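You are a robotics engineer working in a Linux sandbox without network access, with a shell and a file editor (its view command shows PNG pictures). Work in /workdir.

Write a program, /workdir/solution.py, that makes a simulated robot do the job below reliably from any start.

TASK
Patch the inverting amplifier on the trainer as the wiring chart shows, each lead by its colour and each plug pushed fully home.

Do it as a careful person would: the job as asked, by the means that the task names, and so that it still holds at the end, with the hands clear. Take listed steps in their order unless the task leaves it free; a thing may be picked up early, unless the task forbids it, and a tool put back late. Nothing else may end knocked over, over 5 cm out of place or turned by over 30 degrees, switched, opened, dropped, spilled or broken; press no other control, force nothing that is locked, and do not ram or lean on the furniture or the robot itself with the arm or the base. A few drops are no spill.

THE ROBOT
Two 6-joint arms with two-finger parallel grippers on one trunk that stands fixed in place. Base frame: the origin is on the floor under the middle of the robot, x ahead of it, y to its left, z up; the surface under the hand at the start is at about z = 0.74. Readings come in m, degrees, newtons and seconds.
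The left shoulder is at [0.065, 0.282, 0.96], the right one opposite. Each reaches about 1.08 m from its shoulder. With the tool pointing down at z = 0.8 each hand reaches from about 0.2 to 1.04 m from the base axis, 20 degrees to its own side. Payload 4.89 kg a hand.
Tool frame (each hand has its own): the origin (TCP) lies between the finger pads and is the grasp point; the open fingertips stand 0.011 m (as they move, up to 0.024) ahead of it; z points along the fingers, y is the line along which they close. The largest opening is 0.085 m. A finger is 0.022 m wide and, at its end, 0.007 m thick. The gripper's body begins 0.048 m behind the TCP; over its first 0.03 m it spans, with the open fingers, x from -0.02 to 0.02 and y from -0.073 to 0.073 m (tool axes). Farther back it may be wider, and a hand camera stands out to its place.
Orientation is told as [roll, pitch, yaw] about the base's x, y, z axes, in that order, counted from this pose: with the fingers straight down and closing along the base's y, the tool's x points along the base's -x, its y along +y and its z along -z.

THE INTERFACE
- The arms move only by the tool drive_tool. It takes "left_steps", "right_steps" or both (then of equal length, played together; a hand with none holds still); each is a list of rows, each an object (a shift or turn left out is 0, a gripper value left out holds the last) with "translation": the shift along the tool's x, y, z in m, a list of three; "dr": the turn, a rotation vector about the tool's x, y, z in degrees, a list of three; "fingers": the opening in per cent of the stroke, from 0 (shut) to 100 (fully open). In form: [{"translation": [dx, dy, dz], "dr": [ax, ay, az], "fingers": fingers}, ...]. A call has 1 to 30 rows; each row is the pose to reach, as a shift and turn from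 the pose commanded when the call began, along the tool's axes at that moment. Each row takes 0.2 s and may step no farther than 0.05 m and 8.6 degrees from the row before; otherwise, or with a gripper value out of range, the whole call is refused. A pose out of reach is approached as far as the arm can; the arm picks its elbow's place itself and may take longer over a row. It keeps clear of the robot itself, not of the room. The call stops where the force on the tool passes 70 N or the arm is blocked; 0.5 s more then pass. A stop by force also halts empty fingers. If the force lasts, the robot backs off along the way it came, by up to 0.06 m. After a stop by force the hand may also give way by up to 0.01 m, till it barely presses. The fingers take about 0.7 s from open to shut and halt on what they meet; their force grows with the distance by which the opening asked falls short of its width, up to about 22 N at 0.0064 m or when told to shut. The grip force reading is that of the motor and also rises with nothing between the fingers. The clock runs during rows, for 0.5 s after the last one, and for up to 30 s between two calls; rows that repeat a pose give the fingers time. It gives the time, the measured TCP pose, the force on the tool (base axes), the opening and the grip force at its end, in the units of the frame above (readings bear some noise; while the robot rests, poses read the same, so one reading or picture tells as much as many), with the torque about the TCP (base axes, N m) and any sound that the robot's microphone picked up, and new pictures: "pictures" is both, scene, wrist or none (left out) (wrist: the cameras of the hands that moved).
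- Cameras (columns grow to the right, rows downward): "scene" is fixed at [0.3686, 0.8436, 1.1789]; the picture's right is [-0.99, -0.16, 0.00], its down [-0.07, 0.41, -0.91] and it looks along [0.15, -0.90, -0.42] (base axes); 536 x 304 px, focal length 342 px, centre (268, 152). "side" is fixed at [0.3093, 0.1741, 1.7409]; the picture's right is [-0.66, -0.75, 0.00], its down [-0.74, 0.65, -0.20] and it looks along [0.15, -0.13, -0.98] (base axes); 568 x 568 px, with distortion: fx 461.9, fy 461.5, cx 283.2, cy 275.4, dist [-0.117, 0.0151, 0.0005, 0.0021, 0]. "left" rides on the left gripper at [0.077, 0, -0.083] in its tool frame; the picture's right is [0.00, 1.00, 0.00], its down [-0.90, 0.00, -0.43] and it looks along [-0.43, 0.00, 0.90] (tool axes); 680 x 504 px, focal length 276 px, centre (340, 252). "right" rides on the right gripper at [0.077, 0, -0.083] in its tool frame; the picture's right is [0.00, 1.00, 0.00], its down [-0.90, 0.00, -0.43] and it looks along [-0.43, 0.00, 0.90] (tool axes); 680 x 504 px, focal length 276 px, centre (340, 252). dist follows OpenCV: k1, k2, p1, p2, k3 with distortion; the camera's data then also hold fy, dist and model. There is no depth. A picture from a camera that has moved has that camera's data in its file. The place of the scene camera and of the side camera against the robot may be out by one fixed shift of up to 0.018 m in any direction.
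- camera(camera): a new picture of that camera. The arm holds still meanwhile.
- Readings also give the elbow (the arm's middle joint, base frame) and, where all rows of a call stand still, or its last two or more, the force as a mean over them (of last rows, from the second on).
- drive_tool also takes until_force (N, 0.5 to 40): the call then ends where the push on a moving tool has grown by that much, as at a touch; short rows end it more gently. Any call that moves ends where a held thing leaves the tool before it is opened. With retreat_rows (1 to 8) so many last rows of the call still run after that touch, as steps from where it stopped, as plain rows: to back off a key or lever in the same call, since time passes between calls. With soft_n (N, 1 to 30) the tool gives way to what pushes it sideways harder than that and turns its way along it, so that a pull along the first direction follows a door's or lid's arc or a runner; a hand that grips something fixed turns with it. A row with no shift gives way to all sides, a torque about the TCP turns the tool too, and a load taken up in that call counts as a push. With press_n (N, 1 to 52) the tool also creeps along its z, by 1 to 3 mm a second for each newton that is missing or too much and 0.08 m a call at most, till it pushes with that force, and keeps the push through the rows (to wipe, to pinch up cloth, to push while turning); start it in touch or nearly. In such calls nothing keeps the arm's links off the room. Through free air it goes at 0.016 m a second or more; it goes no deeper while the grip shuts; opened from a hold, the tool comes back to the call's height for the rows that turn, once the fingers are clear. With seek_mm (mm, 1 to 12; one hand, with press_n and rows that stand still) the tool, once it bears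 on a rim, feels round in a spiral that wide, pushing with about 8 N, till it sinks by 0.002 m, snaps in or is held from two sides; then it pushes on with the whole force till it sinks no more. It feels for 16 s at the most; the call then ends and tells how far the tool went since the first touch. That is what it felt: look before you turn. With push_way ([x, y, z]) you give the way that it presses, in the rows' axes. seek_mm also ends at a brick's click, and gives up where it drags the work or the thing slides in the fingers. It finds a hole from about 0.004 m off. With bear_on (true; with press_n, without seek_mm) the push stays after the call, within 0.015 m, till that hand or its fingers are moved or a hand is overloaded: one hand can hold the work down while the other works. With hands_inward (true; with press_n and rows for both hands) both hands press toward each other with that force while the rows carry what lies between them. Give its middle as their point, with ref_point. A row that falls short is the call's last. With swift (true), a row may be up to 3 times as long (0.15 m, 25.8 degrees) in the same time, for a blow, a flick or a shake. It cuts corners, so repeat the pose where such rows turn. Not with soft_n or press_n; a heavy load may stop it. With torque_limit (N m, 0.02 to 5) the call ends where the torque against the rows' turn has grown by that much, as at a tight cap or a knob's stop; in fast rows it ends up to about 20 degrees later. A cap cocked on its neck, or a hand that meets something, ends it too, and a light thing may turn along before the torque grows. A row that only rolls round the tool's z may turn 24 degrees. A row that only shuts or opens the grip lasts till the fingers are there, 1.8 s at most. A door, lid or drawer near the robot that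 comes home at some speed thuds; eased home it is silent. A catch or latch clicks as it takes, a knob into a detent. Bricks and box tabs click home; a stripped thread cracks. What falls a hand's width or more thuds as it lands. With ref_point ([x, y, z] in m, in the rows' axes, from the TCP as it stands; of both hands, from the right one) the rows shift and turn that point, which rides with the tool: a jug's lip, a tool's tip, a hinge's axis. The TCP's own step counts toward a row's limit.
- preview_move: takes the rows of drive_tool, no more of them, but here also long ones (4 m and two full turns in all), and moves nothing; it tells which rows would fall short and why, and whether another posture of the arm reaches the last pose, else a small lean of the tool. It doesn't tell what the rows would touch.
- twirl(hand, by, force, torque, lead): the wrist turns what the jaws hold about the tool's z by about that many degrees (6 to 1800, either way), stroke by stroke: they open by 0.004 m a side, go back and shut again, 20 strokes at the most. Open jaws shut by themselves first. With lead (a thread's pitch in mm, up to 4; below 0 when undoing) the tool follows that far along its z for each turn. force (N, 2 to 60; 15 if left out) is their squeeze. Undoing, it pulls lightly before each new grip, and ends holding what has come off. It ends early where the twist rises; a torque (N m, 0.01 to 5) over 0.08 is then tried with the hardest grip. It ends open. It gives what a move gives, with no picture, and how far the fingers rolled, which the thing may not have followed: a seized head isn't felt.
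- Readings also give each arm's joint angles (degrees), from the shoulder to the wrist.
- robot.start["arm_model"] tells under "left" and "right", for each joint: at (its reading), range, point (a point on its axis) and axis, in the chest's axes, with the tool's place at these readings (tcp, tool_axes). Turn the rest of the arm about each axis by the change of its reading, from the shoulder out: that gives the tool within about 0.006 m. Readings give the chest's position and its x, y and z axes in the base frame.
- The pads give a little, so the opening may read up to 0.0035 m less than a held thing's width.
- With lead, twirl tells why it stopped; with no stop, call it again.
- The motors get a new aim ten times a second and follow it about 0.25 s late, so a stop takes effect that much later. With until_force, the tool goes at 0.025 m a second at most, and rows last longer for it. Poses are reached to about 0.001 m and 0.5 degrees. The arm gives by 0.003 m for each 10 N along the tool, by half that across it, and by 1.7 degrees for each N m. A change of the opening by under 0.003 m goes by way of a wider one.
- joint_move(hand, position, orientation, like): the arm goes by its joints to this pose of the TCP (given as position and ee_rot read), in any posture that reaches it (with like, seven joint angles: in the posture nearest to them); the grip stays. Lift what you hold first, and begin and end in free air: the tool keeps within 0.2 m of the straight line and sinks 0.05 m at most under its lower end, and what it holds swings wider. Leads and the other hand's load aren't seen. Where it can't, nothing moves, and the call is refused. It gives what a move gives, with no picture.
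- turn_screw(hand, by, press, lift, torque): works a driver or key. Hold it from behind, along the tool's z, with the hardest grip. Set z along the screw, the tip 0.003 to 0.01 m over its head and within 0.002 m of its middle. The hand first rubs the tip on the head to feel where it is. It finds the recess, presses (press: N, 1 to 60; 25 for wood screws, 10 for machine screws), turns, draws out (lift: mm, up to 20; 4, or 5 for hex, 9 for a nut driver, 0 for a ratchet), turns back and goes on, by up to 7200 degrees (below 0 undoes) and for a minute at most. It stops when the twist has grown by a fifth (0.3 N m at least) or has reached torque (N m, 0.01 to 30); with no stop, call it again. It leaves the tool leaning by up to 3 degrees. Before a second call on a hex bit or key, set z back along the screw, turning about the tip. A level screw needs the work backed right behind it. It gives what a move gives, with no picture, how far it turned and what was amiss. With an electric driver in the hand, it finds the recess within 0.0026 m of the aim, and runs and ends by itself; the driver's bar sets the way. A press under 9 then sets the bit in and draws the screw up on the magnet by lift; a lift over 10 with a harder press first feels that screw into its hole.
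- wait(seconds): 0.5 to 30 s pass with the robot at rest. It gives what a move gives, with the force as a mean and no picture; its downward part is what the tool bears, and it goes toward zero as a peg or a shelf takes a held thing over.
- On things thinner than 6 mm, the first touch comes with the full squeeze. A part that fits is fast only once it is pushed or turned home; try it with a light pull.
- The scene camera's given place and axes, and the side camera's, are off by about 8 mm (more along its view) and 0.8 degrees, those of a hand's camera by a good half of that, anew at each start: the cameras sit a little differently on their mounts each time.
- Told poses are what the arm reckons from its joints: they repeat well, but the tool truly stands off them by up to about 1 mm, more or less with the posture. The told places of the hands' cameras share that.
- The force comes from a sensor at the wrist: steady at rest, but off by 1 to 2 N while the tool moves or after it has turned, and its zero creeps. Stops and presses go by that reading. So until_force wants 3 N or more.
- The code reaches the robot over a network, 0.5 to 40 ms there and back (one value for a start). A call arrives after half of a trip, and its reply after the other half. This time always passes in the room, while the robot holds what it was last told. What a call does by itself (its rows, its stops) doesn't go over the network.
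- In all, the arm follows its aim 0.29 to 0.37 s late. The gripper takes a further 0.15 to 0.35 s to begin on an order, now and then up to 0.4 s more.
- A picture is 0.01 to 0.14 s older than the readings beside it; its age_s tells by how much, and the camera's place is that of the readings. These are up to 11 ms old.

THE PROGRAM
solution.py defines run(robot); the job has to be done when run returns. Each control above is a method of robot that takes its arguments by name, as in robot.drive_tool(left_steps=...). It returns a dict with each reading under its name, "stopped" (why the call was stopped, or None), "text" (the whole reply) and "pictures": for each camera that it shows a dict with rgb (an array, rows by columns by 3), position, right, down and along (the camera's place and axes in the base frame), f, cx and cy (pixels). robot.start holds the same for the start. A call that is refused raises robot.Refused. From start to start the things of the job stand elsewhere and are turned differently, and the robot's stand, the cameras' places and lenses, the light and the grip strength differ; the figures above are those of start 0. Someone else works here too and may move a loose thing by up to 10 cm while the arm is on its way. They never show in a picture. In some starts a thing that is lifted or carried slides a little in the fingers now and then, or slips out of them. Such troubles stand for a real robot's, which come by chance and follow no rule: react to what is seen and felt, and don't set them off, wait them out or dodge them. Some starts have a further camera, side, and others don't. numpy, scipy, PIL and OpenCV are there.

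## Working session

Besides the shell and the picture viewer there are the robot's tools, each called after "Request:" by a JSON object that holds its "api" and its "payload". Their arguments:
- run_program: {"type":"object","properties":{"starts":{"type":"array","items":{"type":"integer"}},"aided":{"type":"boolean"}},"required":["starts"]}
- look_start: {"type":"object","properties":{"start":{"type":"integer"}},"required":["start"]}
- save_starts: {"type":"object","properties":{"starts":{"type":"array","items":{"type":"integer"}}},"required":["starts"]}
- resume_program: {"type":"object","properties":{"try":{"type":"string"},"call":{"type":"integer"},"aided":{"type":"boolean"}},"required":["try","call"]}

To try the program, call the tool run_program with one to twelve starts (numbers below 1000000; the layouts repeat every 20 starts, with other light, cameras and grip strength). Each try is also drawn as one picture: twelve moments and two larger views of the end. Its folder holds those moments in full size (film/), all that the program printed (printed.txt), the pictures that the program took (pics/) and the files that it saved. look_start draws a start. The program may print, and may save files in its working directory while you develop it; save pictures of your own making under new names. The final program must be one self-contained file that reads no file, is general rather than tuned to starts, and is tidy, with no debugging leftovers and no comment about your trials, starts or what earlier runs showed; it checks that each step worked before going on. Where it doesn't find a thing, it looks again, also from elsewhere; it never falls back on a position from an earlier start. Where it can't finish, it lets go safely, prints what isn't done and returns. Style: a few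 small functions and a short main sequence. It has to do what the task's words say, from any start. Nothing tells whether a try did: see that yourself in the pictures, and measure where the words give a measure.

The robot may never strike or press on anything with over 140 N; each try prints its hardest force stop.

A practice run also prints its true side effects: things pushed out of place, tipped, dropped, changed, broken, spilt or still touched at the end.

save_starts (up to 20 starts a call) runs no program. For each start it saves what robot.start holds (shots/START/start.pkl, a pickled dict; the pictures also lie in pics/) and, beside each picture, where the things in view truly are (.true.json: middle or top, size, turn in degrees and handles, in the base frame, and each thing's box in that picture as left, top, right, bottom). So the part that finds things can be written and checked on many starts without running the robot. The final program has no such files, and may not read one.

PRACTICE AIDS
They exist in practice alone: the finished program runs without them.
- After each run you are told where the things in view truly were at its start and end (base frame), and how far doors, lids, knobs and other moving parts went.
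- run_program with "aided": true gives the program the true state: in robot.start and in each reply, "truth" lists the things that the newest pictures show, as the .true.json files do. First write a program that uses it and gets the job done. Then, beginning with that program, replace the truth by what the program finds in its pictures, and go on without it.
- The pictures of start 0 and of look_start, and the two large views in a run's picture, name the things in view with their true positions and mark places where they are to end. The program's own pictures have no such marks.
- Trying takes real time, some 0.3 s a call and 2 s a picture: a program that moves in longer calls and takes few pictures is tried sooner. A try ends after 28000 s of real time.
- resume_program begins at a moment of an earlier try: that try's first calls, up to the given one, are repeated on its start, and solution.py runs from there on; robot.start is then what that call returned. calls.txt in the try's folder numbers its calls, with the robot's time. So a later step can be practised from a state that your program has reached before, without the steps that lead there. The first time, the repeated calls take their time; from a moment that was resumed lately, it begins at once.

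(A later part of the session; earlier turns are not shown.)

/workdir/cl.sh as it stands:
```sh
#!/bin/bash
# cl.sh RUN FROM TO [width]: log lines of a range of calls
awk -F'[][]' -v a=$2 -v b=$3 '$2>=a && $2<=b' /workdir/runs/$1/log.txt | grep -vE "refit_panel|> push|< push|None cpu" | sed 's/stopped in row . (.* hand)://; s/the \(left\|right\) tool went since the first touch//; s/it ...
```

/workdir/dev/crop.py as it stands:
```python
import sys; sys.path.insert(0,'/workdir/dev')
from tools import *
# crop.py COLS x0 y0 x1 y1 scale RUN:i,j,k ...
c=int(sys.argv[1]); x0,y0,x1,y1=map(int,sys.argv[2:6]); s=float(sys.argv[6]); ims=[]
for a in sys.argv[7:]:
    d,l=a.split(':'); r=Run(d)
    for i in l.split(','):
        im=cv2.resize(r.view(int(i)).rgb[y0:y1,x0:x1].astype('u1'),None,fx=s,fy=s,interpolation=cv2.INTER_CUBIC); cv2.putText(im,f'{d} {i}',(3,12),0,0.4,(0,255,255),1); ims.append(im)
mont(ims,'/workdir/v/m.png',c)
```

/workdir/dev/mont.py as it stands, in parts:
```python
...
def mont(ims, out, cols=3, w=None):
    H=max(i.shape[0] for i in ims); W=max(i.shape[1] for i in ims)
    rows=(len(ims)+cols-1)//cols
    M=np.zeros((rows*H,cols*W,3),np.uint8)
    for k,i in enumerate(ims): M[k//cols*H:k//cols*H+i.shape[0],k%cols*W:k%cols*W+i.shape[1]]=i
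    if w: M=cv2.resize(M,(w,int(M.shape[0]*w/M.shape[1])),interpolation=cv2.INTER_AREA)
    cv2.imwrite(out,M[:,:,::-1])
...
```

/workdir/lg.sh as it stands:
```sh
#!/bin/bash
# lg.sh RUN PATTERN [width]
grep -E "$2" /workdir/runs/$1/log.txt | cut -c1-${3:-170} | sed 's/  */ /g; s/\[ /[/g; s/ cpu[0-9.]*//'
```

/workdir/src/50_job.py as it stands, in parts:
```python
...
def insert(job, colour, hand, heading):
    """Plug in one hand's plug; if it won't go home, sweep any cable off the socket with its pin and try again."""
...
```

Request:
{"api": "run_program", "payload": {"starts": [19,2,7,1,8,14,3,4,6,9], "aided": true}}

```text
start 19: the program did not end by itself; ended at 910 s after 412 calls; force stops 0; side effects: the physics blew up; pressed on riser with the arm or base; pressed on cutting mat with the arm or base; pressed on bench with the arm or base; picture: runs/016_start19/film.png
truly, at the start (base frame, m): red patch lead middle [0.5, -0.375, 0.742]; red patch plug middle [0.512, -0.272, 0.745], turned 76.0 degrees; red patch plug middle [0.55, -0.285, 0.745], turned 74.0 degrees; blue patch lead middle [0.382, 0.367, 0.742]; blue patch plug middle [0.354, 0.268, 0.745], turned 95.0 degrees; blue patch plug middle [0.394, 0.265, 0.745], turned 80.0 degrees; black patch lead middle [0.443, 0.285, 0.742]; black patch plug middle [0.398, 0.193, 0.745], turned 65.0 degrees; black patch plug middle [0.436, 0.183, 0.745], turned 83.0 degrees; yellow patch lead middle [0.213, 0.297, 0.741]; yellow patch plug middle [0.254, 0.203, 0.745], turned -131.0 degrees; yellow patch plug middle [0.287, 0.226, 0.745], turned -160.0 degrees; green patch lead middle [0.38, -0.383, 0.742]; green patch plug middle [0.397, -0.282, 0.745], turned 60.0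 degrees; green patch plug middle [0.435, -0.296, 0.745], turned 76.0 degrees; orange patch lead middle [0.657, 0.298, 0.742]

start 2: the program ran to its end; ended at 2137 s after 934 calls; force stops 0; side effects: none; picture: runs/016_start2/film.png
truly, at the start (base frame, m): red patch lead middle [0.555, -0.341, 0.742]; red patch plug middle [0.531, -0.241, 0.745], turned 96.0 degrees; red patch plug middle [0.571, -0.239, 0.745], turned 95.0 degrees; blue patch lead middle [0.436, 0.41, 0.742]; blue patch plug middle [0.416, 0.309, 0.745], turned 100.0 degrees; blue patch plug middle [0.456, 0.309, 0.745], turned 85.0 degrees; black patch lead middle [0.507, 0.374, 0.742]; black patch plug middle [0.496, 0.272, 0.745], turned 84.0 degrees; black patch plug middle [0.536, 0.275, 0.745], turned 103.0 degrees; yellow patch lead middle [0.287, 0.401, 0.742]; yellow patch plug middle [0.323, 0.304, 0.745], turned 138.0 degrees; yellow patch plug middle [0.357, 0.325, 0.745], turned 130.0 degrees; green patch lead middle [0.468, -0.321, 0.742]; green patch plug middle [0.441, -0.221, 0.745], turned 85.0 degrees; green patch plug middle [0.481, -0.219, 0.745], turned 101.0 degrees; orange patch lead middle [0.566, 0.407, 0.742]
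truly, at the end (base frame, m): red patch lead middle [0.511, 0.151, 0.812]; red patch plug middle [0.45, 0.187, 0.797], turned -52.0 degrees; red patch plug middle [0.526, 0.225, 0.8], turned -52.0 degrees; blue patch lead middle [0.491, 0.154, 0.821]; blue patch plug middle [0.481, 0.219, 0.8], turned 141.0 degrees; blue patch plug middle [0.398, 0.153, 0.799], turned -133.0 degrees; black patch lead middle [0.515, 0.213, 0.833]; black patch plug middle [0.436, 0.213, 0.8], turned 167.0 degrees; black patch plug middle [0.511, 0.142, 0.8], turned -55.0 degrees; yellow patch lead middle [0.523, 0.432, 0.756]; yellow patch plug middle [0.516, 0.374, 0.749], turned 97.0 degrees; yellow patch plug middle [0.593, 0.379, 0.747], turned 2.0 degrees; green patch lead middle [0.475, 0.066, 0.835]; green patch plug middle [0.394, 0.056, 0.8], turned 9.0 degrees; green patch plug middle [0.462, 0.136, 0.8], turned -80.0 degrees; orange patch lead middle [0.47, 0.017, 0.834]
Not done: the red lead is not patched.
Not done: the blue lead is not patched.
Not done: the black lead is not patched.
Not done: the yellow lead is not patched.
Not done: the green lead is not patched.
Not done: the orange lead is not patched.
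Not done: the purple lead is not patched.

start 7: the program did not end by itself; ended at 884 s after 415 calls; force stops 0; side effects: the physics blew up; tr yellow lead is still touched; tr green lead is still touched; tr orange lead is still touched; tr purple lead is still touched; pressed on cutting mat with the arm or base; picture: runs/016_start7/film.png
truly, at the start (base frame, m): red patch lead middle [0.649, -0.374, 0.743]; red patch plug middle [0.7, -0.287, 0.745], turned -132.0 degrees; red patch plug middle [0.723, -0.302, 0.745], turned 64.0 degrees; blue patch lead middle [0.539, 0.313, 0.742]; blue patch plug middle [0.554, 0.211, 0.745], turned 119.0 degrees; blue patch plug middle [0.591, 0.224, 0.745], turned 105.0 degrees; black patch lead middle [0.639, 0.339, 0.742]; black patch plug middle [0.641, 0.236, 0.745], turned 92.0 degrees; black patch plug middle [0.68, 0.244, 0.745], turned 110.0 degrees; yellow patch lead middle [0.432, 0.297, 0.742]; yellow patch plug middle [0.456, 0.197, 0.745], turned 140.0 degrees; yellow patch plug middle [0.492, 0.214, 0.745], turned 126.0 degrees; green patch lead middle [0.623, -0.365, 0.744]; green patch plug middle [0.603, -0.272, 0.745], turned 110.0 degrees; green patch plug middle [0.646, -0.258, 0.745], turned 99.0 degrees; orange patch lead middle [0.761, 0.34, 0.742]

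start 1: the program ran to its end; ended at 2859 s after 1185 calls; force stops 0; side effects: none; picture: runs/016_start1/film.png
truly, at the start (base frame, m): red patch lead middle [0.61, -0.15, 0.742]; red patch plug middle [0.638, -0.051, 0.745], turned 67.0 degrees; red patch plug middle [0.674, -0.069, 0.745], turned 65.0 degrees; blue patch lead middle [0.439, 0.466, 0.742]; blue patch plug middle [0.414, 0.366, 0.745], turned 97.0 degrees; blue patch plug middle [0.454, 0.364, 0.745], turned 82.0 degrees; black patch lead middle [0.555, 0.494, 0.742]; black patch plug middle [0.5, 0.407, 0.745], turned 59.0 degrees; black patch plug middle [0.538, 0.393, 0.745], turned 77.0 degrees; yellow patch lead middle [0.387, 0.521, 0.742]; yellow patch plug middle [0.325, 0.439, 0.745], turned 73.0 degrees; yellow patch plug middle [0.361, 0.422, 0.745], turned 58.0 degrees; green patch lead middle [0.433, -0.204, 0.742]; green patch plug middle [0.435, -0.103, 0.745], turned 65.0 degrees; green patch plug middle [0.474, -0.109, 0.745], turned 90.0 degrees; orange patch lead middle [0.617, 0.474, 0.742]
truly, at the end (base frame, m): red patch lead middle [0.591, 0.121, 0.847]; red patch plug middle [0.52, 0.069, 0.8], turned 63.0 degrees; red patch plug middle [0.571, 0.183, 0.8], turned -111.0 degrees; blue patch lead middle [0.562, 0.082, 0.816]; blue patch plug middle [0.503, 0.077, 0.796], turned 118.0 degrees; blue patch plug middle [0.572, 0.021, 0.76], turned -132.0 degrees; black patch lead middle [0.621, 0.252, 0.759]; black patch plug middle [0.538, 0.274, 0.746], turned 94.0 degrees; black patch plug middle [0.568, 0.271, 0.759], turned 137.0 degrees; yellow patch lead middle [0.459, 0.176, 0.835]; yellow patch plug middle [0.432, 0.245, 0.8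], turned 69.0 degrees; yellow patch plug middle [0.391, 0.153, 0.8], turned -124.0 degrees; green patch lead middle [0.449, 0.077, 0.839]; green patch plug middle [0.371, 0.108, 0.8], turned -22.0 degrees; green patch plug middle [0.47, 0.14, 0.8], turned -110.0 degrees; orange patch lead middle [0.39, 0.03, 0.846]
Not done: the blue lead is not patched.
Not done: the black lead is not patched.
Not done: the purple lead is not patched.

start 8: the program ran to its end; ended at 1525 s after 676 calls; force stops 0; side effects: none; picture: runs/016_start8/film.png
truly, at the start (base frame, m): red patch lead middle [0.484, -0.273, 0.742]; red patch plug middle [0.492, -0.169, 0.745], turned 79.0 degrees; red patch plug middle [0.527, -0.182, 0.745], turned 117.0 degrees; blue patch lead middle [0.423, 0.433, 0.743]; blue patch plug middle [0.354, 0.356, 0.745], turned 31.0 degrees; blue patch plug middle [0.389, 0.336, 0.745], turned -6.0 degrees; black patch lead middle [0.471, 0.464, 0.744]; black patch plug middle [0.443, 0.366, 0.745], turned -95.0 degrees; black patch plug middle [0.478, 0.361, 0.745], turned -170.0 degrees; yellow patch lead middle [0.26, 0.471, 0.742]; yellow patch plug middle [0.264, 0.368, 0.745], turned 112.0 degrees; yellow patch plug middle [0.303, 0.377, 0.745], turned 97.0 degrees; green patch lead middle [0.411, -0.309, 0.742]; green patch plug middle [0.391, -0.197, 0.745], turned 91.0 degrees; green patch plug middle [0.432, -0.222, 0.745], turned -156.0 degrees; orange patch lead middle [0.517, 0.468, 0.742]
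truly, at the end (base frame, m): red patch lead middle [0.496, 0.144, 0.798]; red patch plug middle [0.448, 0.088, 0.8], turned 55.0 degrees; red patch plug middle [0.457, 0.212, 0.8], turned -63.0 degrees; blue patch lead middle [0.472, 0.133, 0.841]; blue patch plug middle [0.412, 0.216, 0.8], turned 101.0 degrees; blue patch plug middle [0.445, 0.043, 0.8], turned -110.0 degrees; black patch lead middle [0.442, 0.211, 0.83]; black patch plug middle [0.368, 0.219, 0.8], turned -155.0 degrees; black patch plug middle [0.427, 0.134, 0.8], turned -66.0 degrees; yellow patch lead middle [0.489, 0.422, 0.747]; yellow patch plug middle [0.437, 0.428, 0.747], turned -45.0 degrees; yellow patch plug middle [0.488, 0.443, 0.749], turned 39.0 degrees; green patch lead middle [0.374, 0.065, 0.839]; green patch plug middle [0.295, 0.074, 0.8], turned -3.0 degrees; green patch plug middle [0.377, 0.138, 0.8], turned -92.0 degrees; orange patch lead middle [0.359, 0.017, 0.833]
Not done: the yellow lead is not patched.

start 14: the program ran to its end; ended at 1697 s after 721 calls; force stops 1, the hardest at 70 N; side effects: none; picture: runs/016_start14/film.png
truly, at the start (base frame, m): red patch lead middle [0.565, -0.249, 0.742]; red patch plug middle [0.556, -0.147, 0.745], turned 88.0 degrees; red patch plug middle [0.596, -0.151, 0.745], turned 86.0 degrees; blue patch lead middle [0.383, 0.451, 0.742]; blue patch plug middle [0.369, 0.349, 0.745], turned 103.0 degrees; blue patch plug middle [0.408, 0.351, 0.745], turned 88.0 degrees; black patch lead middle [0.455, 0.426, 0.742]; black patch plug middle [0.452, 0.323, 0.745], turned 89.0 degrees; black patch plug middle [0.491, 0.33, 0.745], turned 107.0 degrees; yellow patch lead middle [0.253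, 0.447, 0.742]; yellow patch plug middle [0.239, 0.345, 0.745], turned 103.0 degrees; yellow patch plug middle [0.279, 0.348, 0.745], turned 87.0 degrees; green patch lead middle [0.368, -0.254, 0.742]; green patch plug middle [0.387, -0.153, 0.745], turned 59.0 degrees; green patch plug middle [0.424, -0.168, 0.745], turned 75.0 degrees; orange patch lead middle [0.543, 0.426, 0.742]
truly, at the end (base frame, m): red patch lead middle [0.485, 0.14, 0.799]; red patch plug middle [0.445, 0.078, 0.8], turned 61.0 degrees; red patch plug middle [0.44, 0.203, 0.8], turned -68.0 degrees; blue patch lead middle [0.463, 0.125, 0.843]; blue patch plug middle [0.396, 0.201, 0.8], turned 97.0 degrees; blue patch plug middle [0.446, 0.033, 0.8], turned -103.0 degrees; black patch lead middle [0.425, 0.2, 0.831]; black patch plug middle [0.351, 0.2, 0.8], turned -150.0 degrees; black patch plug middle [0.418, 0.122, 0.8], turned -59.0 degrees; yellow patch lead middle [0.523, 0.331, 0.757]; yellow patch plug middle [0.481, 0.304, 0.746], turned 24.0 degrees; yellow patch plug middle [0.436, 0.362, 0.748], turned -131.0 degrees; green patch lead middle [0.371, 0.049, 0.826]; green patch plug middle [0.294, 0.048, 0.8], turned 84.0 degrees; green patch plug middle [0.368, 0.12, 0.8], turned -86.0 degrees; orange patch lead middle [0.362, 0.003, 0.82]
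Not done: the yellow lead is not patched.
Not done: the purple lead is not patched.

start 3: the program ran to its end; ended at 850 s after 382 calls; force stops 0; side effects: none; picture: runs/016_start3/film.png
truly, at the start (base frame, m): red patch lead middle [0.61, -0.221, 0.742]; red patch plug middle [0.569, -0.126, 0.745], turned 106.0 degrees; red patch plug middle [0.608, -0.118, 0.745], turned 105.0 degrees; blue patch lead middle [0.375, 0.324, 0.742]; blue patch plug middle [0.3, 0.25, 0.745], turned 65.0 degrees; blue patch plug middle [0.335, 0.232, 0.745], turned 61.0 degrees; black patch lead middle [0.487, 0.452, 0.742]; black patch plug middle [0.463, 0.352, 0.745], turned 77.0 degrees; black patch plug middle [0.503, 0.35, 0.745], turned 96.0 degrees; yellow patch lead middle [0.335, 0.477, 0.742]; yellow patch plug middle [0.33, 0.374, 0.745], turned 106.0 degrees; yellow patch plug middle [0.369, 0.38, 0.745], turned 100.0 degrees; green patch lead middle [0.481, -0.226, 0.742]; green patch plug middle [0.445, -0.13, 0.745], turned 90.0 degrees; green patch plug middle [0.485, -0.124, 0.745], turned 107.0 degrees; orange patch lead middle [0.62, 0.467, 0.742]
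truly, at the end (base frame, m): red patch lead middle [0.621, 0.161, 0.806]; red patch plug middle [0.573, 0.099, 0.8], turned 55.0 degrees; red patch plug middle [0.584, 0.223, 0.8], turned -66.0 degrees; blue patch lead middle [0.589, 0.143, 0.821]; blue patch plug middle [0.539, 0.227, 0.8], turned 41.0 degrees; blue patch plug middle [0.569, 0.054, 0.8], turned -110.0 degrees; black patch lead middle [0.573, 0.213, 0.834]; black patch plug middle [0.494, 0.231, 0.8], turned 155.0 degrees; black patch plug middle [0.552, 0.146, 0.8], turned -65.0 degrees; yellow patch lead middle [0.479, 0.169, 0.848]; yellow patch plug middle [0.432, 0.236, 0.8], turned 105.0 degrees; yellow patch plug middle [0.423, 0.137, 0.8], turned 174.0 degrees; green patch lead middle [0.499, 0.077, 0.843]; green patch plug middle [0.419, 0.087, 0.8], turned -2.0 degrees; green patch plug middle [0.502, 0.15, 0.8], turned -92.0 degrees; orange patch lead middle [0.485, 0.032, 0.843]

start 4: the program ran to its end; ended at 820 s after 381 calls; force stops 0; side effects: none; picture: runs/016_start4/film.png
truly, at the start (base frame, m): red patch lead middle [0.573, -0.245, 0.743]; red patch plug middle [0.575, -0.147, 0.745], turned -113.0 degrees; red patch plug middle [0.611, -0.144, 0.745], turned 85.0 degrees; blue patch lead middle [0.474, 0.443, 0.742]; blue patch plug middle [0.453, 0.342, 0.745], turned 99.0 degrees; blue patch plug middle [0.492, 0.342, 0.745], turned 84.0 degrees; black patch lead middle [0.55, 0.49, 0.742]; black patch plug middle [0.549, 0.387, 0.745], turned 90.0 degrees; black patch plug middle [0.588, 0.394, 0.745], turned 109.0 degrees; yellow patch lead middle [0.393, 0.511, 0.742]; yellow patch plug middle [0.351, 0.416, 0.745], turned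 86.0 degrees; yellow patch plug middle [0.39, 0.408, 0.745], turned 71.0 degrees; green patch lead middle [0.523, -0.231, 0.744]; green patch plug middle [0.488, -0.133, 0.745], turned 83.0 degrees; green patch plug middle [0.528, -0.129, 0.745], turned -180.0 degrees; orange patch lead middle [0.699, 0.463, 0.742]
truly, at the end (base frame, m): red patch lead middle [0.598, 0.198, 0.822]; red patch plug middle [0.551, 0.128, 0.8], turned 63.0 degrees; red patch plug middle [0.543, 0.252, 0.8], turned -55.0 degrees; blue patch lead middle [0.57, 0.179, 0.831]; blue patch plug middle [0.498, 0.25, 0.8], turned 139.0 degrees; blue patch plug middle [0.553, 0.083, 0.8], turned -101.0 degrees; black patch lead middle [0.531, 0.247, 0.841]; black patch plug middle [0.453, 0.247, 0.8], turned -167.0 degrees; black patch plug middle [0.523, 0.171, 0.8], turned -58.0 degrees; yellow patch lead middle [0.441, 0.181, 0.861]; yellow patch plug middle [0.391, 0.243, 0.8], turned 94.0 degrees; yellow patch plug middle [0.397, 0.143, 0.8], turned -176.0 degrees; green patch lead middle [0.472, 0.093, 0.831]; green patch plug middle [0.4, 0.093, 0.8], turned 96.0 degrees; green patch plug middle [0.473, 0.168, 0.8], turned -174.0 degrees; orange patch lead middle [0.474, 0.048, 0.833]

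start 6: the program ran to its end; ended at 773 s after 365 calls; force stops 0; side effects: none; picture: runs/016_start6/film.png
truly, at the start (base frame, m): red patch lead middle [0.711, -0.217, 0.742]; red patch plug middle [0.694, -0.115, 0.745], turned 92.0 degrees; red patch plug middle [0.734, -0.116, 0.745], turned 91.0 degrees; blue patch lead middle [0.511, 0.467, 0.742]; blue patch plug middle [0.495, 0.366, 0.745], turned 103.0 degrees; blue patch plug middle [0.535, 0.367, 0.745], turned 88.0 degrees; black patch lead middle [0.606, 0.445, 0.742]; black patch plug middle [0.596, 0.343, 0.745], turned 85.0 degrees; black patch plug middle [0.636, 0.347, 0.745], turned 104.0 degrees; yellow patch lead middle [0.426, 0.493, 0.742]; yellow patch plug middle [0.413, 0.391, 0.745], turned 103.0 degrees; yellow patch plug middle [0.453, 0.394, 0.745], turned 88.0 degrees; green patch lead middle [0.591, -0.227, 0.742]; green patch plug middle [0.542, -0.137, 0.745], turned 98.0 degrees; green patch plug middle [0.581, -0.125, 0.745], turned 114.0 degrees; orange patch lead middle [0.66, 0.526, 0.742]
truly, at the end (base frame, m): red patch lead middle [0.726, 0.197, 0.815]; red patch plug middle [0.679, 0.13, 0.8], turned 61.0 degrees; red patch plug middle [0.677, 0.255, 0.8], turned -59.0 degrees; blue patch lead middle [0.7, 0.181, 0.829]; blue patch plug middle [0.632, 0.254, 0.8], turned 136.0 degrees; blue patch plug middle [0.68, 0.085, 0.8], turned -104.0 degrees; black patch lead middle [0.667, 0.244, 0.838]; black patch plug middle [0.587, 0.253, 0.8], turned 161.0 degrees; black patch plug middle [0.653, 0.175, 0.8], turned -60.0 degrees; yellow patch lead middle [0.58, 0.192, 0.843]; yellow patch plug middle [0.525, 0.252, 0.8], turned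 121.0 degrees; yellow patch plug middle [0.526, 0.152, 0.8], turned -178.0 degrees; green patch lead middle [0.608, 0.101, 0.843]; green patch plug middle [0.527, 0.102, 0.8], turned 3.0 degrees; green patch plug middle [0.603, 0.173, 0.8], turned -86.0 degrees; orange patch lead middle [0.598, 0.052, 0.843]

start 9: the program ran to its end; ended at 1910 s after 807 calls; force stops 0; side effects: none; picture: runs/016_start9/film.png
truly, at the start (base frame, m): red patch lead middle [0.608, -0.265, 0.743]; red patch plug middle [0.633, -0.165, 0.745], turned -144.0 degrees; red patch plug middle [0.669, -0.182, 0.745], turned 96.0 degrees; blue patch lead middle [0.471, 0.433, 0.742]; blue patch plug middle [0.45, 0.333, 0.745], turned 99.0 degrees; blue patch plug middle [0.49, 0.332, 0.745], turned 84.0 degrees; black patch lead middle [0.576, 0.452, 0.742]; black patch plug middle [0.554, 0.351, 0.745], turned 78.0 degrees; black patch plug middle [0.594, 0.35, 0.745], turned 96.0 degrees; yellow patch lead middle [0.373, 0.448, 0.742]; yellow patch plug middle [0.346, 0.349, 0.745], turned 95.0 degrees; yellow patch plug middle [0.386, 0.346, 0.745], turned 80.0 degrees; green patch lead middle [0.552, -0.23, 0.743]; green patch plug middle [0.501, -0.142, 0.745], turned 163.0 degrees; green patch plug middle [0.538, -0.129, 0.745], turned -176.0 degrees; orange patch lead middle [0.651, 0.45, 0.742]
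truly, at the end (base frame, m): red patch lead middle [0.604, 0.089, 0.831]; red patch plug middle [0.526, -0.029, 0.812], turned 36.0 degrees; red patch plug middle [0.635, 0.215, 0.801], turned -74.0 degrees; blue patch lead middle [0.635, 0.125, 0.835]; blue patch plug middle [0.59, 0.221, 0.8], turned 40.0 degrees; blue patch plug middle [0.613, 0.046, 0.8], turned 131.0 degrees; black patch lead middle [0.693, 0.227, 0.778]; black patch plug middle [0.635, 0.286, 0.746], turned 95.0 degrees; black patch plug middle [0.651, 0.236, 0.795], turned -167.0 degrees; yellow patch lead middle [0.53, 0.167, 0.835]; yellow patch plug middle [0.484, 0.235, 0.8], turned 114.0 degrees; yellow patch plug middle [0.471, 0.136, 0.8], turned 171.0 degrees; green patch lead middle [0.553, 0.087, 0.823]; green patch plug middle [0.465, 0.086, 0.8], turned 83.0 degrees; green patch plug middle [0.55, 0.146, 0.8], turned -27.0 degrees; orange patch lead middle [0.528, 0.028, 0.829]
Not done: the red lead is not patched.
Not done: the blue lead is not patched.
Not done: the black lead is not patched.
Not done: the purple lead is not patched.
```

```bash
cd /workdir; for s in 19 7 2 1 8 14 9 3 4 6; do echo "== $s"; ./lg.sh 016_start$s "TROUBLE|> standing_plugs|> pull_out|> work_free" 70 | head -9 | tr '\n' ';' | sed 's/TROUBLE //g; s/\[\.\]//g'; echo; done; ./cl.sh 016_start19 400 412 230 | tail -12; ./cl.sh 016_start7 400 415 230 | tail -12
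```

```text
== 19
[337] green a plug does not go home;[397] yellow a move was stopped: stopped in row 17 (right hand;[412] yellow a move was stopped: stopped in row 1: the simulat;
== 7
[389] > standing_plugs ;[399] > pull_out [., purple, right];[406] purple a move was stopped: stopped in row 13 (right hand;
== 2
[386] yellow the fingers did not get the plug;[422] yellow the fingers did not get the plug;[451] yellow the fingers did not get the plug;[510] yellow a plug does not go home;[512] yellow a move was stopped: stopped in row 21 (right hand;[512] > standing_plugs ;[522] > pull_out [., red, right];[567] red no plug is seen hanging free;[570] red no hand can get at the lead;
== 1
[253] purple a plug does not go home;[308] purple a plug does not go home;[345] purple a plug does not go home;[393] purple the fingers did not get the plug;[397] purple a move was stopped: stopped in row 12 (right hand;[405] orange the fingers came down on something;[406] > work_free [., left];[542] > standing_plugs ;[552] > pull_out [., red, right];
== 8
[348] yellow a move was stopped: stopped in row 17 (right hand;[399] yellow the hands have no room at the sockets;[400] yellow the hands have no room at the sockets;[421] yellow the plug is no longer where it was seen;[422] > standing_plugs ;[499] yellow the hands have no room at the sockets;[500] yellow the hands have no room at the sockets;[500] yellow the hands have no room at the sockets;[547] yellow the hands have no room at the sockets;
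== 14
[236] purple a move was stopped: stopped in row 10 (left hand);[245] purple the plug is no longer where it was seen;[255] purple the plug is no longer where it was seen;[265] purple the plug is no longer where it was seen;[435] yellow a move was stopped: stopped in row 17 (left hand);[450] yellow the fingers did not get the plug;[465] yellow the fingers did not get the plug;[483] yellow the fingers did not get the plug;[484] > standing_plugs ;
== 9
[358] > standing_plugs ;[368] > pull_out [., red, right];[413] red no plug is seen hanging free;[416] red no hand can get at the lead;[419] red no hand can get at the lead;[422] red no hand can get at the lead;[422] > standing_plugs ;[438] red no hand can get at the lead;[444] red no hand can get at the lead;
== 3
[371] > standing_plugs ;
== 4
[370] > standing_plugs ;
== 6
[354] > standing_plugs ;
[409] t903 r [0.437, 0.1726, 0.9104] F[5.0, -0.3, 1.1] w0.0448 
[410] t905 r [0.4374, 0.2142, 0.9398] F[4.4, -0.5, 0.7] w0.0448 
[411] t906 r [0.4374, 0.2142, 0.9397] F[4.4, -0.7, 1.1] w0.0148 
[411] > hang_out [., right, [0.4426 0.2684 0.9301]]
[412] t910 l [-1.3974, -0.0185, 1.5532] F[66.2, 1.6, -6.9] w0.056 | r [-1.3344, -0.0429, 1.6224] F[-0.9, -163.2, -15.7] w0.0576 stopped in row 1: the simulation cannot go on {'heard': 'snap, snap, snap, snap, snap, snap, snap, sna
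[412] ! hang_out Trouble('a move was stopped: stopped in row 1: the simulation cannot go on; the commanded pose is now the measured one')
[412] ! patch Trouble('a move was stopped: stopped in row 1: the simulation cannot go on; the commanded pose is now the measured one')
[412] TROUBLE yellow a move was stopped: stopped in row 1: the simulation cannot go on; the commanded pose is now the measured one
[412] > patch [., yellow, []]
[412] > meeting_spot [., right]
[412] < meeting_spot [ 0.4426 -0.3316 0.9301] cpu0.5
[412] > hang_out [., right, [ 0.4426 -0.3316 0.9301]]
[409] > find_plugs [[V113], purple, [ 0.639 -0.2995 0.7449], [0.38 0.26 0. ], True]
[409] < find_plugs [P([ 0.4884 -0.1471 0.7449] [0.897 0.442 0. ] d0.14), P([ 0.4789 -0.1534 0.7449] [-0.71 -0.704 0. ] d0.24)] cpu1.0
[409] > choose_pick [., {P([ 0.4884 -0.1471 0.7449] [0.897 0.442 0. ] d0.14): 0.2197, P([ 0.4789 -0.1534 0.7449] [-0.71 -0.704 0. ] d0.24): 0.3232}]
[409] < choose_pick [right, P([ 0.4789 -0.1534 0.7449] [-0.71 -0.704 0. ] d0.24), -70] cpu0.2
[410] t876 l [0.5499, 0.5196, 1.1504] F[-1.4, 1.5, 0.7] w0.0243 
[411] t879 r [0.423, -0.2095, 0.8361] F[1.5, 2.9, 0.6] w0.024 
[412] pic 114 right
[412] > find_plugs [[V114], purple, [ 0.4789 -0.1534 0.7449], [0.008 0.008 0. ], True]
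[412] < find_plugs [P([ 0.4894 -0.1463 0.7449] [0.865 0.502 0. ] d0.07), P([ 0.4766 -0.155 0.7449] [-0.767 -0.641 0. ] d0.35)] cpu0.4
[413] t881 r [0.4693, -0.1613, 0.7879] F[0.4, 2.6, 0.9] w0.024 
[414] t883 r [0.4684, -0.1621, 0.7687] F[0.2, 0.3, 2.1] w0.024 {'until_force': 6} the force on the tool changed by as much as was asked; the commanded pose now lies on the row's line, as far along as the tool got 
[415] t884 r [-0.2719, 0.0393, -0.22] F[1698209003.6, -9734079657.3, 7855994743.0] w0.0 stopped in row 1: the simulation cannot go on {'the left wrist leant on something, up to 15919641 N': ''}
```

```bash
cd /workdir && for s in 7 9 3 4 6 2; do echo "== $s"; grep -m1 shares runs/016_start$s/log.txt | python -c "
import sys,ast
l=sys.stdin.read(); d=ast.literal_eval(l[l.index('{'):]); print(*[f'{k[0]} {k[1][0]} {v};' for k,v in d.items() if v[-2]<0.9])"; done; python - <<'E'
import sys; sys.path.insert(0,'/workdir/dev'); from tools import *
ims=[]
for d in ('016_start7','016_start9'):
    r=Run(d); ims+=[cv2.resize(r.im(i)[:400],None,fx=.55,fy=.55,interpolation=cv2.INTER_AREA) for i,v in enumerate(r.V) if 'standing_plugs' in v['tag']][:4]
mont(ims,'v/m.png',4)
E
```

```text
== 7
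red l [0.0, 0.5099999904632568, 0.6200000047683716, 0.8500000238418579]; purple l [0.1599999964237213, 0.4099999964237213, 0.5600000023841858, 0.9100000262260437];
== 9
red l [0.0, 0.550000011920929, 0.5600000023841858, 0.9599999785423279]; green l [0.6399999856948853, 0.8600000143051147, 0.8899999856948853, 0.9599999785423279];
== 3
red l [0.0, 0.5600000023841858, 0.8500000238418579, 0.9800000190734863];
== 4
red l [0.0, 0.5400000214576721, 0.7099999785423279, 0.8100000023841858]; purple l [0.1899999976158142, 0.38999998569488525, 0.7300000190734863, 0.9599999785423279];
== 6
red l [0.0, 0.5199999809265137, 0.6600000262260437, 0.9300000071525574]; purple l [0.1899999976158142, 0.7099999785423279, 0.8399999737739563, 0.9300000071525574];
== 2
red l [0.0, 0.49000000953674316, 0.5199999809265137, 0.9399999976158142]; yellow l [0.0, 0.009999999776482582, 0.14000000059604645, 0.2199999988079071]; yellow r [0.0, 0.0, 0.0, 0.0]; purple l [0.18000000715255737, 0.4099999964237213, 0.8799999952316284, 0.9599999785423279];Traceback (most recent call last):
  File "<stdin>", line 4, in <module>
  File "/workdir/dev/tools.py", line 9, in __init__
    s.V,s.notes=pickle.load(open(s.d+'/views.pkl','rb'))
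                            ~~~~^^^^^^^^^^^^^^^^^^^^^^^
FileNotFoundError: [Errno 2] No such file or directory: '/workdir/runs/016_start7/views.pkl'
```

View /workdir/v/m.png

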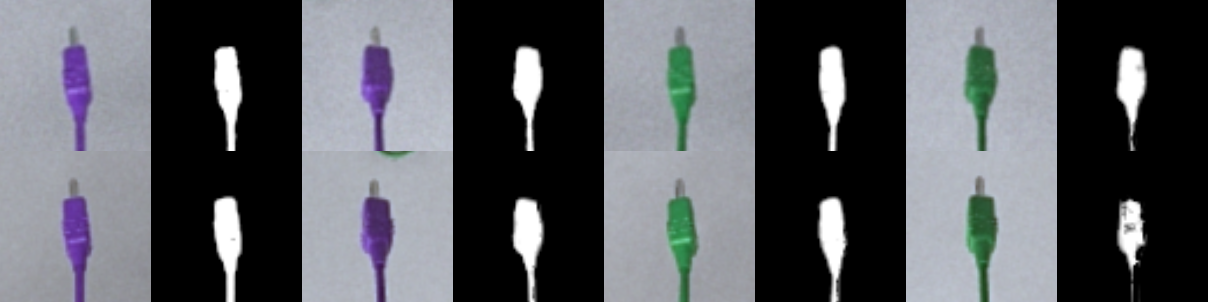

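```bash
cd /workdir && python - <<'E'
import sys; sys.path.insert(0,'/workdir/dev'); from tools import *
ims=[]
for d in ('016_start9',):
    r=Run(d); ims+=[r.im(i)[:360,80:600] for i,v in enumerate(r.V) if 'standing_plugs' in v['tag']][:4]
mont(ims,'v/m.png',2)
E
```

```text
(no output)
```

View /workdir/v/m.png

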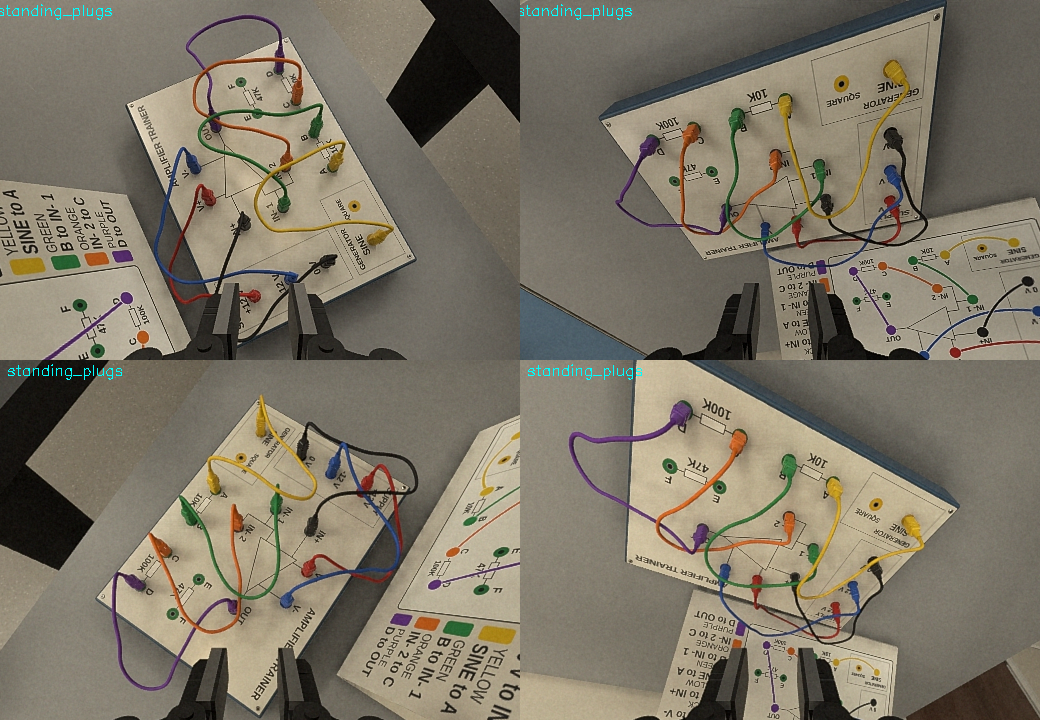

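```bash
cd /workdir && sed -i 's/s\/drive \/\//s\/drive \/\/; s\/the force on the tool changed by as much as was asked; the commanded pose now lies on the row.s line, as far along as the tool got\/FORCE\//' cl.sh; ./cl.sh 016_start8 318 349 210 | grep -vE "> find|pic|> take|> spot|> meet|! " | grep -vE "^\[(32[0-6]|33[2-9])\] t" ; ./cl.sh 016_start2 372 386 170 | grep -vE "> find|> take|> spot|> meet|! "; ./cl.sh 016_start14 228 236 230 | grep -vE "> find|> take|> spot|> meet|! "
```

```text
[318] t674 r [0.2751, 0.075, 0.8204] F[-0.3, 2.0, 0.4] w0.0112 
[318] spring 0.4 sank 0.4 push 22 rest -1.0
[318] low 0.8
[318] > withdraw [.]
[319] t675 l [0.377, 0.1556, 0.8202] F[-0.4, 0.3, 0.3] w0.024 | r [0.2751, 0.075, 0.8204] F[-0.1, 0.0, -0.5] w0.024 
[321] > patch [., yellow, []]
[324] < find_plugs [P([0.302 0.3816 0.7452] [ 0.212 -0.977 0. ] d0.07), P([0.2626 0.3726 0.7452] [ 0.199 -0.98 0. ] d0.08), P([0.294 0.1907 0.7452] [0.17 0.985 0. ] d0.33)] cpu1.2
[325] < find_plugs [] cpu0.0
[327] t705 l [0.3206, 0.2889, 0.8241] F[0.5, -3.7, -1.8] w0.024 
[328] t706 l [0.3225, 0.2903, 0.8219] F[0.4, -3.3, -2.1] w0.024 
[329] < find_plugs [P([0.3021 0.3818 0.7452] [ 0.231 -0.973 0. ] d0.07)] cpu0.2
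[330] t707 l [0.3057, 0.3682, 0.7875] F[0.7, -3.7, -2.5] w0.024 
[331] t709 l [0.3057, 0.3671, 0.7675] F[-0.4, -0.3, -0.2] w0.024 {'until_force': 6} 
[333] INHAND left new ax/lat/face [ 1.2 -0.6 -0.3]
[333] < meeting_spot [0.408 0.3927 0.9302] cpu0.5
[333] > hang_out [., left, [0.408 0.3927 0.9302]]
[341] t738 r [0.3615, 0.3381, 1.1007] F[-2.5, 4.0, 1.7] w0.024 
[343] t740 r [0.3958, 0.322, 1.1016] F[-3.8, 4.8, 2.3] w0.024 
[344] < find_plugs [P([0.4024 0.3851 0.9268] [-0.024 -0.029 -0.999] d0.06)] cpu0.9
[344] < spot_hanging P([0.4024 0.3851 0.9268] [-0.024 -0.029 -0.999] d0.06) cpu1.0
[345] t742 r [0.3904, 0.3214, 0.9467] F[-3.3, 4.7, 3.0] w0.0448 
[346] t744 r [0.3997, 0.37, 0.9454] F[-3.5, 4.5, 2.4] w0.0448 
[347] t746 r [0.3997, 0.3699, 0.9455] F[-3.2, 4.9, 2.6] w0.0144 
[347] > hang_out [., right, [0.408 0.3927 0.9302]]
[348] t750 l [0.4018, 0.427, 0.9636] F[-0.3, 4.1, 2.3] w0.0109 | r [0.3979, 0.3381, 1.2185] F[-2.8, 4.6, 1.8] w0.0 stopped in row 17 (right hand): the held thing left the tool {'heard': 'thud'}
[348] TROUBLE yellow a move was stopped: stopped in row 17 (right hand): the held thing left the tool; the commanded pose is now the measured one
[349] t752 l [0.4019, 0.4274, 0.9905] F[0.1, 0.4, -0.6] w0.0109 {'until_force': 20} 
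[349] > patch [., yellow, []]
[349] < meeting_spot [0.408 0.3927 0.9302] cpu0.7
[349] > hang_out [., left, [0.408 0.3927 0.9302]]
[372] t811 l [0.4684, 0.3465, 1.1072] F[1.0, 0.0, -2.5] w0.024 
[373] pic 106 left
[374] t813 l [0.4815, 0.3747, 1.1059] F[0.4, 0.2, -2.0] w0.024 
[375] pic 107 left
[375] < find_plugs [P([0.5431 0.3247 0.945 ] [ 0.654 -0.181 -0.735] d0.22), P([0.5384 0.3156 0.9379] [ 0.057 -0.607 -0.792] d0.22), P([0.54 0.3073 0.9273] [ 0.364 -0.5 -0
[377] t822 l [0.4446, 0.2891, 1.0906] F[0.1, -1.3, -3.9] w0.024 
[378] pic 108 left
[379] t825 l [0.4336, 0.3529, 1.0904] F[1.5, -0.3, -2.8] w0.024 
[380] pic 109 left
[381] t827 l [0.4541, 0.3965, 1.09] F[0.5, 0.9, -2.4] w0.024 
[382] pic 110 left
[382] < find_plugs [P([0.5421 0.3132 0.934 ] [ 0.381 -0.614 -0.691] d0.22)] cpu1.5
[382] < spot_hanging P([0.5421 0.3132 0.934 ] [ 0.381 -0.614 -0.691] d0.22) cpu9.7
[383] t832 l [0.5437, 0.3742, 0.9049] F[0.7, 3.7, -2.3] w0.0449 
[384] t833 l [0.5362, 0.3371, 0.9376] F[0.5, 3.5, -2.5] w0.0449 
[385] t836 l [0.5362, 0.3371, 0.9375] F[1.0, 3.3, -2.5] w0.0 
[386] t838 l [0.5362, 0.3371, 0.9375] F[0.8, 3.6, -2.8] w0.024 
[386] TROUBLE yellow the fingers did not get the plug
[228] t483 r [0.3614, -0.1638, 1.0897] F[-4.2, 0.9, -0.6] w0.0244 {'stops so far': '1, the hardest at 70 N'}
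[229] pic 69 right
[230] t485 r [0.3403, -0.2072, 1.089] F[-3.5, 0.6, -0.7] w0.0244 {'stops so far': '1, the hardest at 70 N'}
[231] pic 70 right
[232] t488 r [0.3734, -0.297, 1.0891] F[-2.6, -0.6, -0.8] w0.0244 {'stops so far': '1, the hardest at 70 N'}
[233] pic 71 right
[233] < find_plugs [] cpu0.1
[233] > put_down [.]
[233] < meeting_spot [ 0.4338 -0.2244 0.9298] cpu0.6
[233] > hang_out [., left, [ 0.4338 -0.2244 0.9298]]
[234] t490 l [0.4247, -0.1697, 1.2182] F[-3.4, 0.2, -1.1] w0.0112 {'stops so far': '1, the hardest at 70 N'}
[235] t492 l [0.4239, -0.1701, 1.218] F[-3.4, 0.6, -1.3] w0.0112 | r [0.359, -0.3079, 1.1456] F[-1.7, -0.3, -1.0] w0.0244 {'stops so far': '1, the hardest at 70 N'}
[236] t494 r [0.5301, -0.4966, 1.151] F[-3.1, 2.1, 0.4] w0.0244 stopped in row 10 (left hand): the held thing left the tool {'stops so far': '1, the hardest at 70 N'}
[236] TROUBLE purple a move was stopped: stopped in row 10 (left hand): the held thing left the tool; the commanded pose is now the measured one
[236] > patch [., purple, []]
[236] > pick_up [., purple]
```

```bash
cd /workdir && grep -m1 -B6 "hardest" runs/016_start14/log.txt | cut -c1-330 | sed 's/  */ /g'; ./lg.sh 016_start14 "< choose_pick|> hang_out" 90 | sed -n 7,12p; ./cl.sh 016_start2 318 368 200 | grep -E "choose_pick|hang_out|< spot|stopped|heard|INHAND"; python dev/crop.py 3 140 0 540 400 1.1 016_start2:108,109,110 016_start14:69,70,71
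```

```text
[199] drive t429 l [0.4101, -0.1745, 0.9484] F[-4.0, -0.2, -0.3] w0.0452 
[200] drive t431 l [0.4185, -0.2239, 0.9496] F[-3.8, 0.4, -1.1] w0.0452 
[201] drive t433 l [0.4186, -0.2238, 0.9496] F[-3.9, 0.4, -0.7] w0.0144 
[201] < take_hanging None cpu0.0
[201] > hang_out [., left, [ 0.4338 -0.2244 0.9298]]
[202] drive t437 l [0.4244, -0.171, 1.2158] F[-4.7, -1.1, -10.4] w0.0112 | r [0.4264, -0.2584, 0.9654] F[-0.4, -1.1, 6.9] w0.0108 
[203] drive t438 r [0.4292, -0.2581, 0.9698] F[-0.9, -1.2, 3.9] w0.0452 stopped in row 1 (right hand): the force on the tool passed its limit at 70 N (the readings are from after the stop) {'stops so far': '1, the hardest at 70 N'}
[179] < choose_pick [right, P([0.2864 -0.1503 0.7448] [0.222 0.975 0. ] d0.02), -90] c
[187] > hang_out [., right, [0.4338 -0.2244 0.9298]]
[201] > hang_out [., left, [0.4338 -0.2244 0.9298]]
[233] > hang_out [., left, [0.4338 -0.2244 0.9298]]
[242] < choose_pick [right, P([0.4219 -0.3085 0.7448] [-0.86 0.51 0. ] d0.08), 35] cp
[252] < choose_pick [right, P([0.4344 -0.3108 0.7448] [-0.912 0.41 0. ] d0.05), 35]
[319] t690 r [0.392, 0.0212, 0.8212] F[0.1, 0.4, 1.5] w0.0108 {'press_n': 16, 'seek_mm': 6} sank {'': [-0.0009, 0.0003, -0.0067], 'heard': 'snap'}
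[329] > choose_pick [., {P([0.3212 0.3081 0.7459] [ 0.502 -0.865 0. ] d0.06): 0.1035, P([0.3554 0.3291 0.7459] [ 0.511 -0.86 0. ] d0.06): 0.06818}]
[329] < choose_pick [left, P([0.3554 0.3291 0.7459] [ 0.511 -0.86 0. ] d0.06), -55] cpu0.1
[336] INHAND left new ax/lat/face [ 0.1 -0.2 0.7]
[336] > hang_out [., left, [0.5266 0.3364 0.9309]]
[347] < spot_hanging P([0.5186 0.3288 0.929 ] [-0.04 -0.025 -0.999] d0.06) cpu1.2
[350] > hang_out [., right, [0.5266 0.3364 0.9309]]
[351] INHAND right new ax/lat/face [5.6 0.4 6.8]
```

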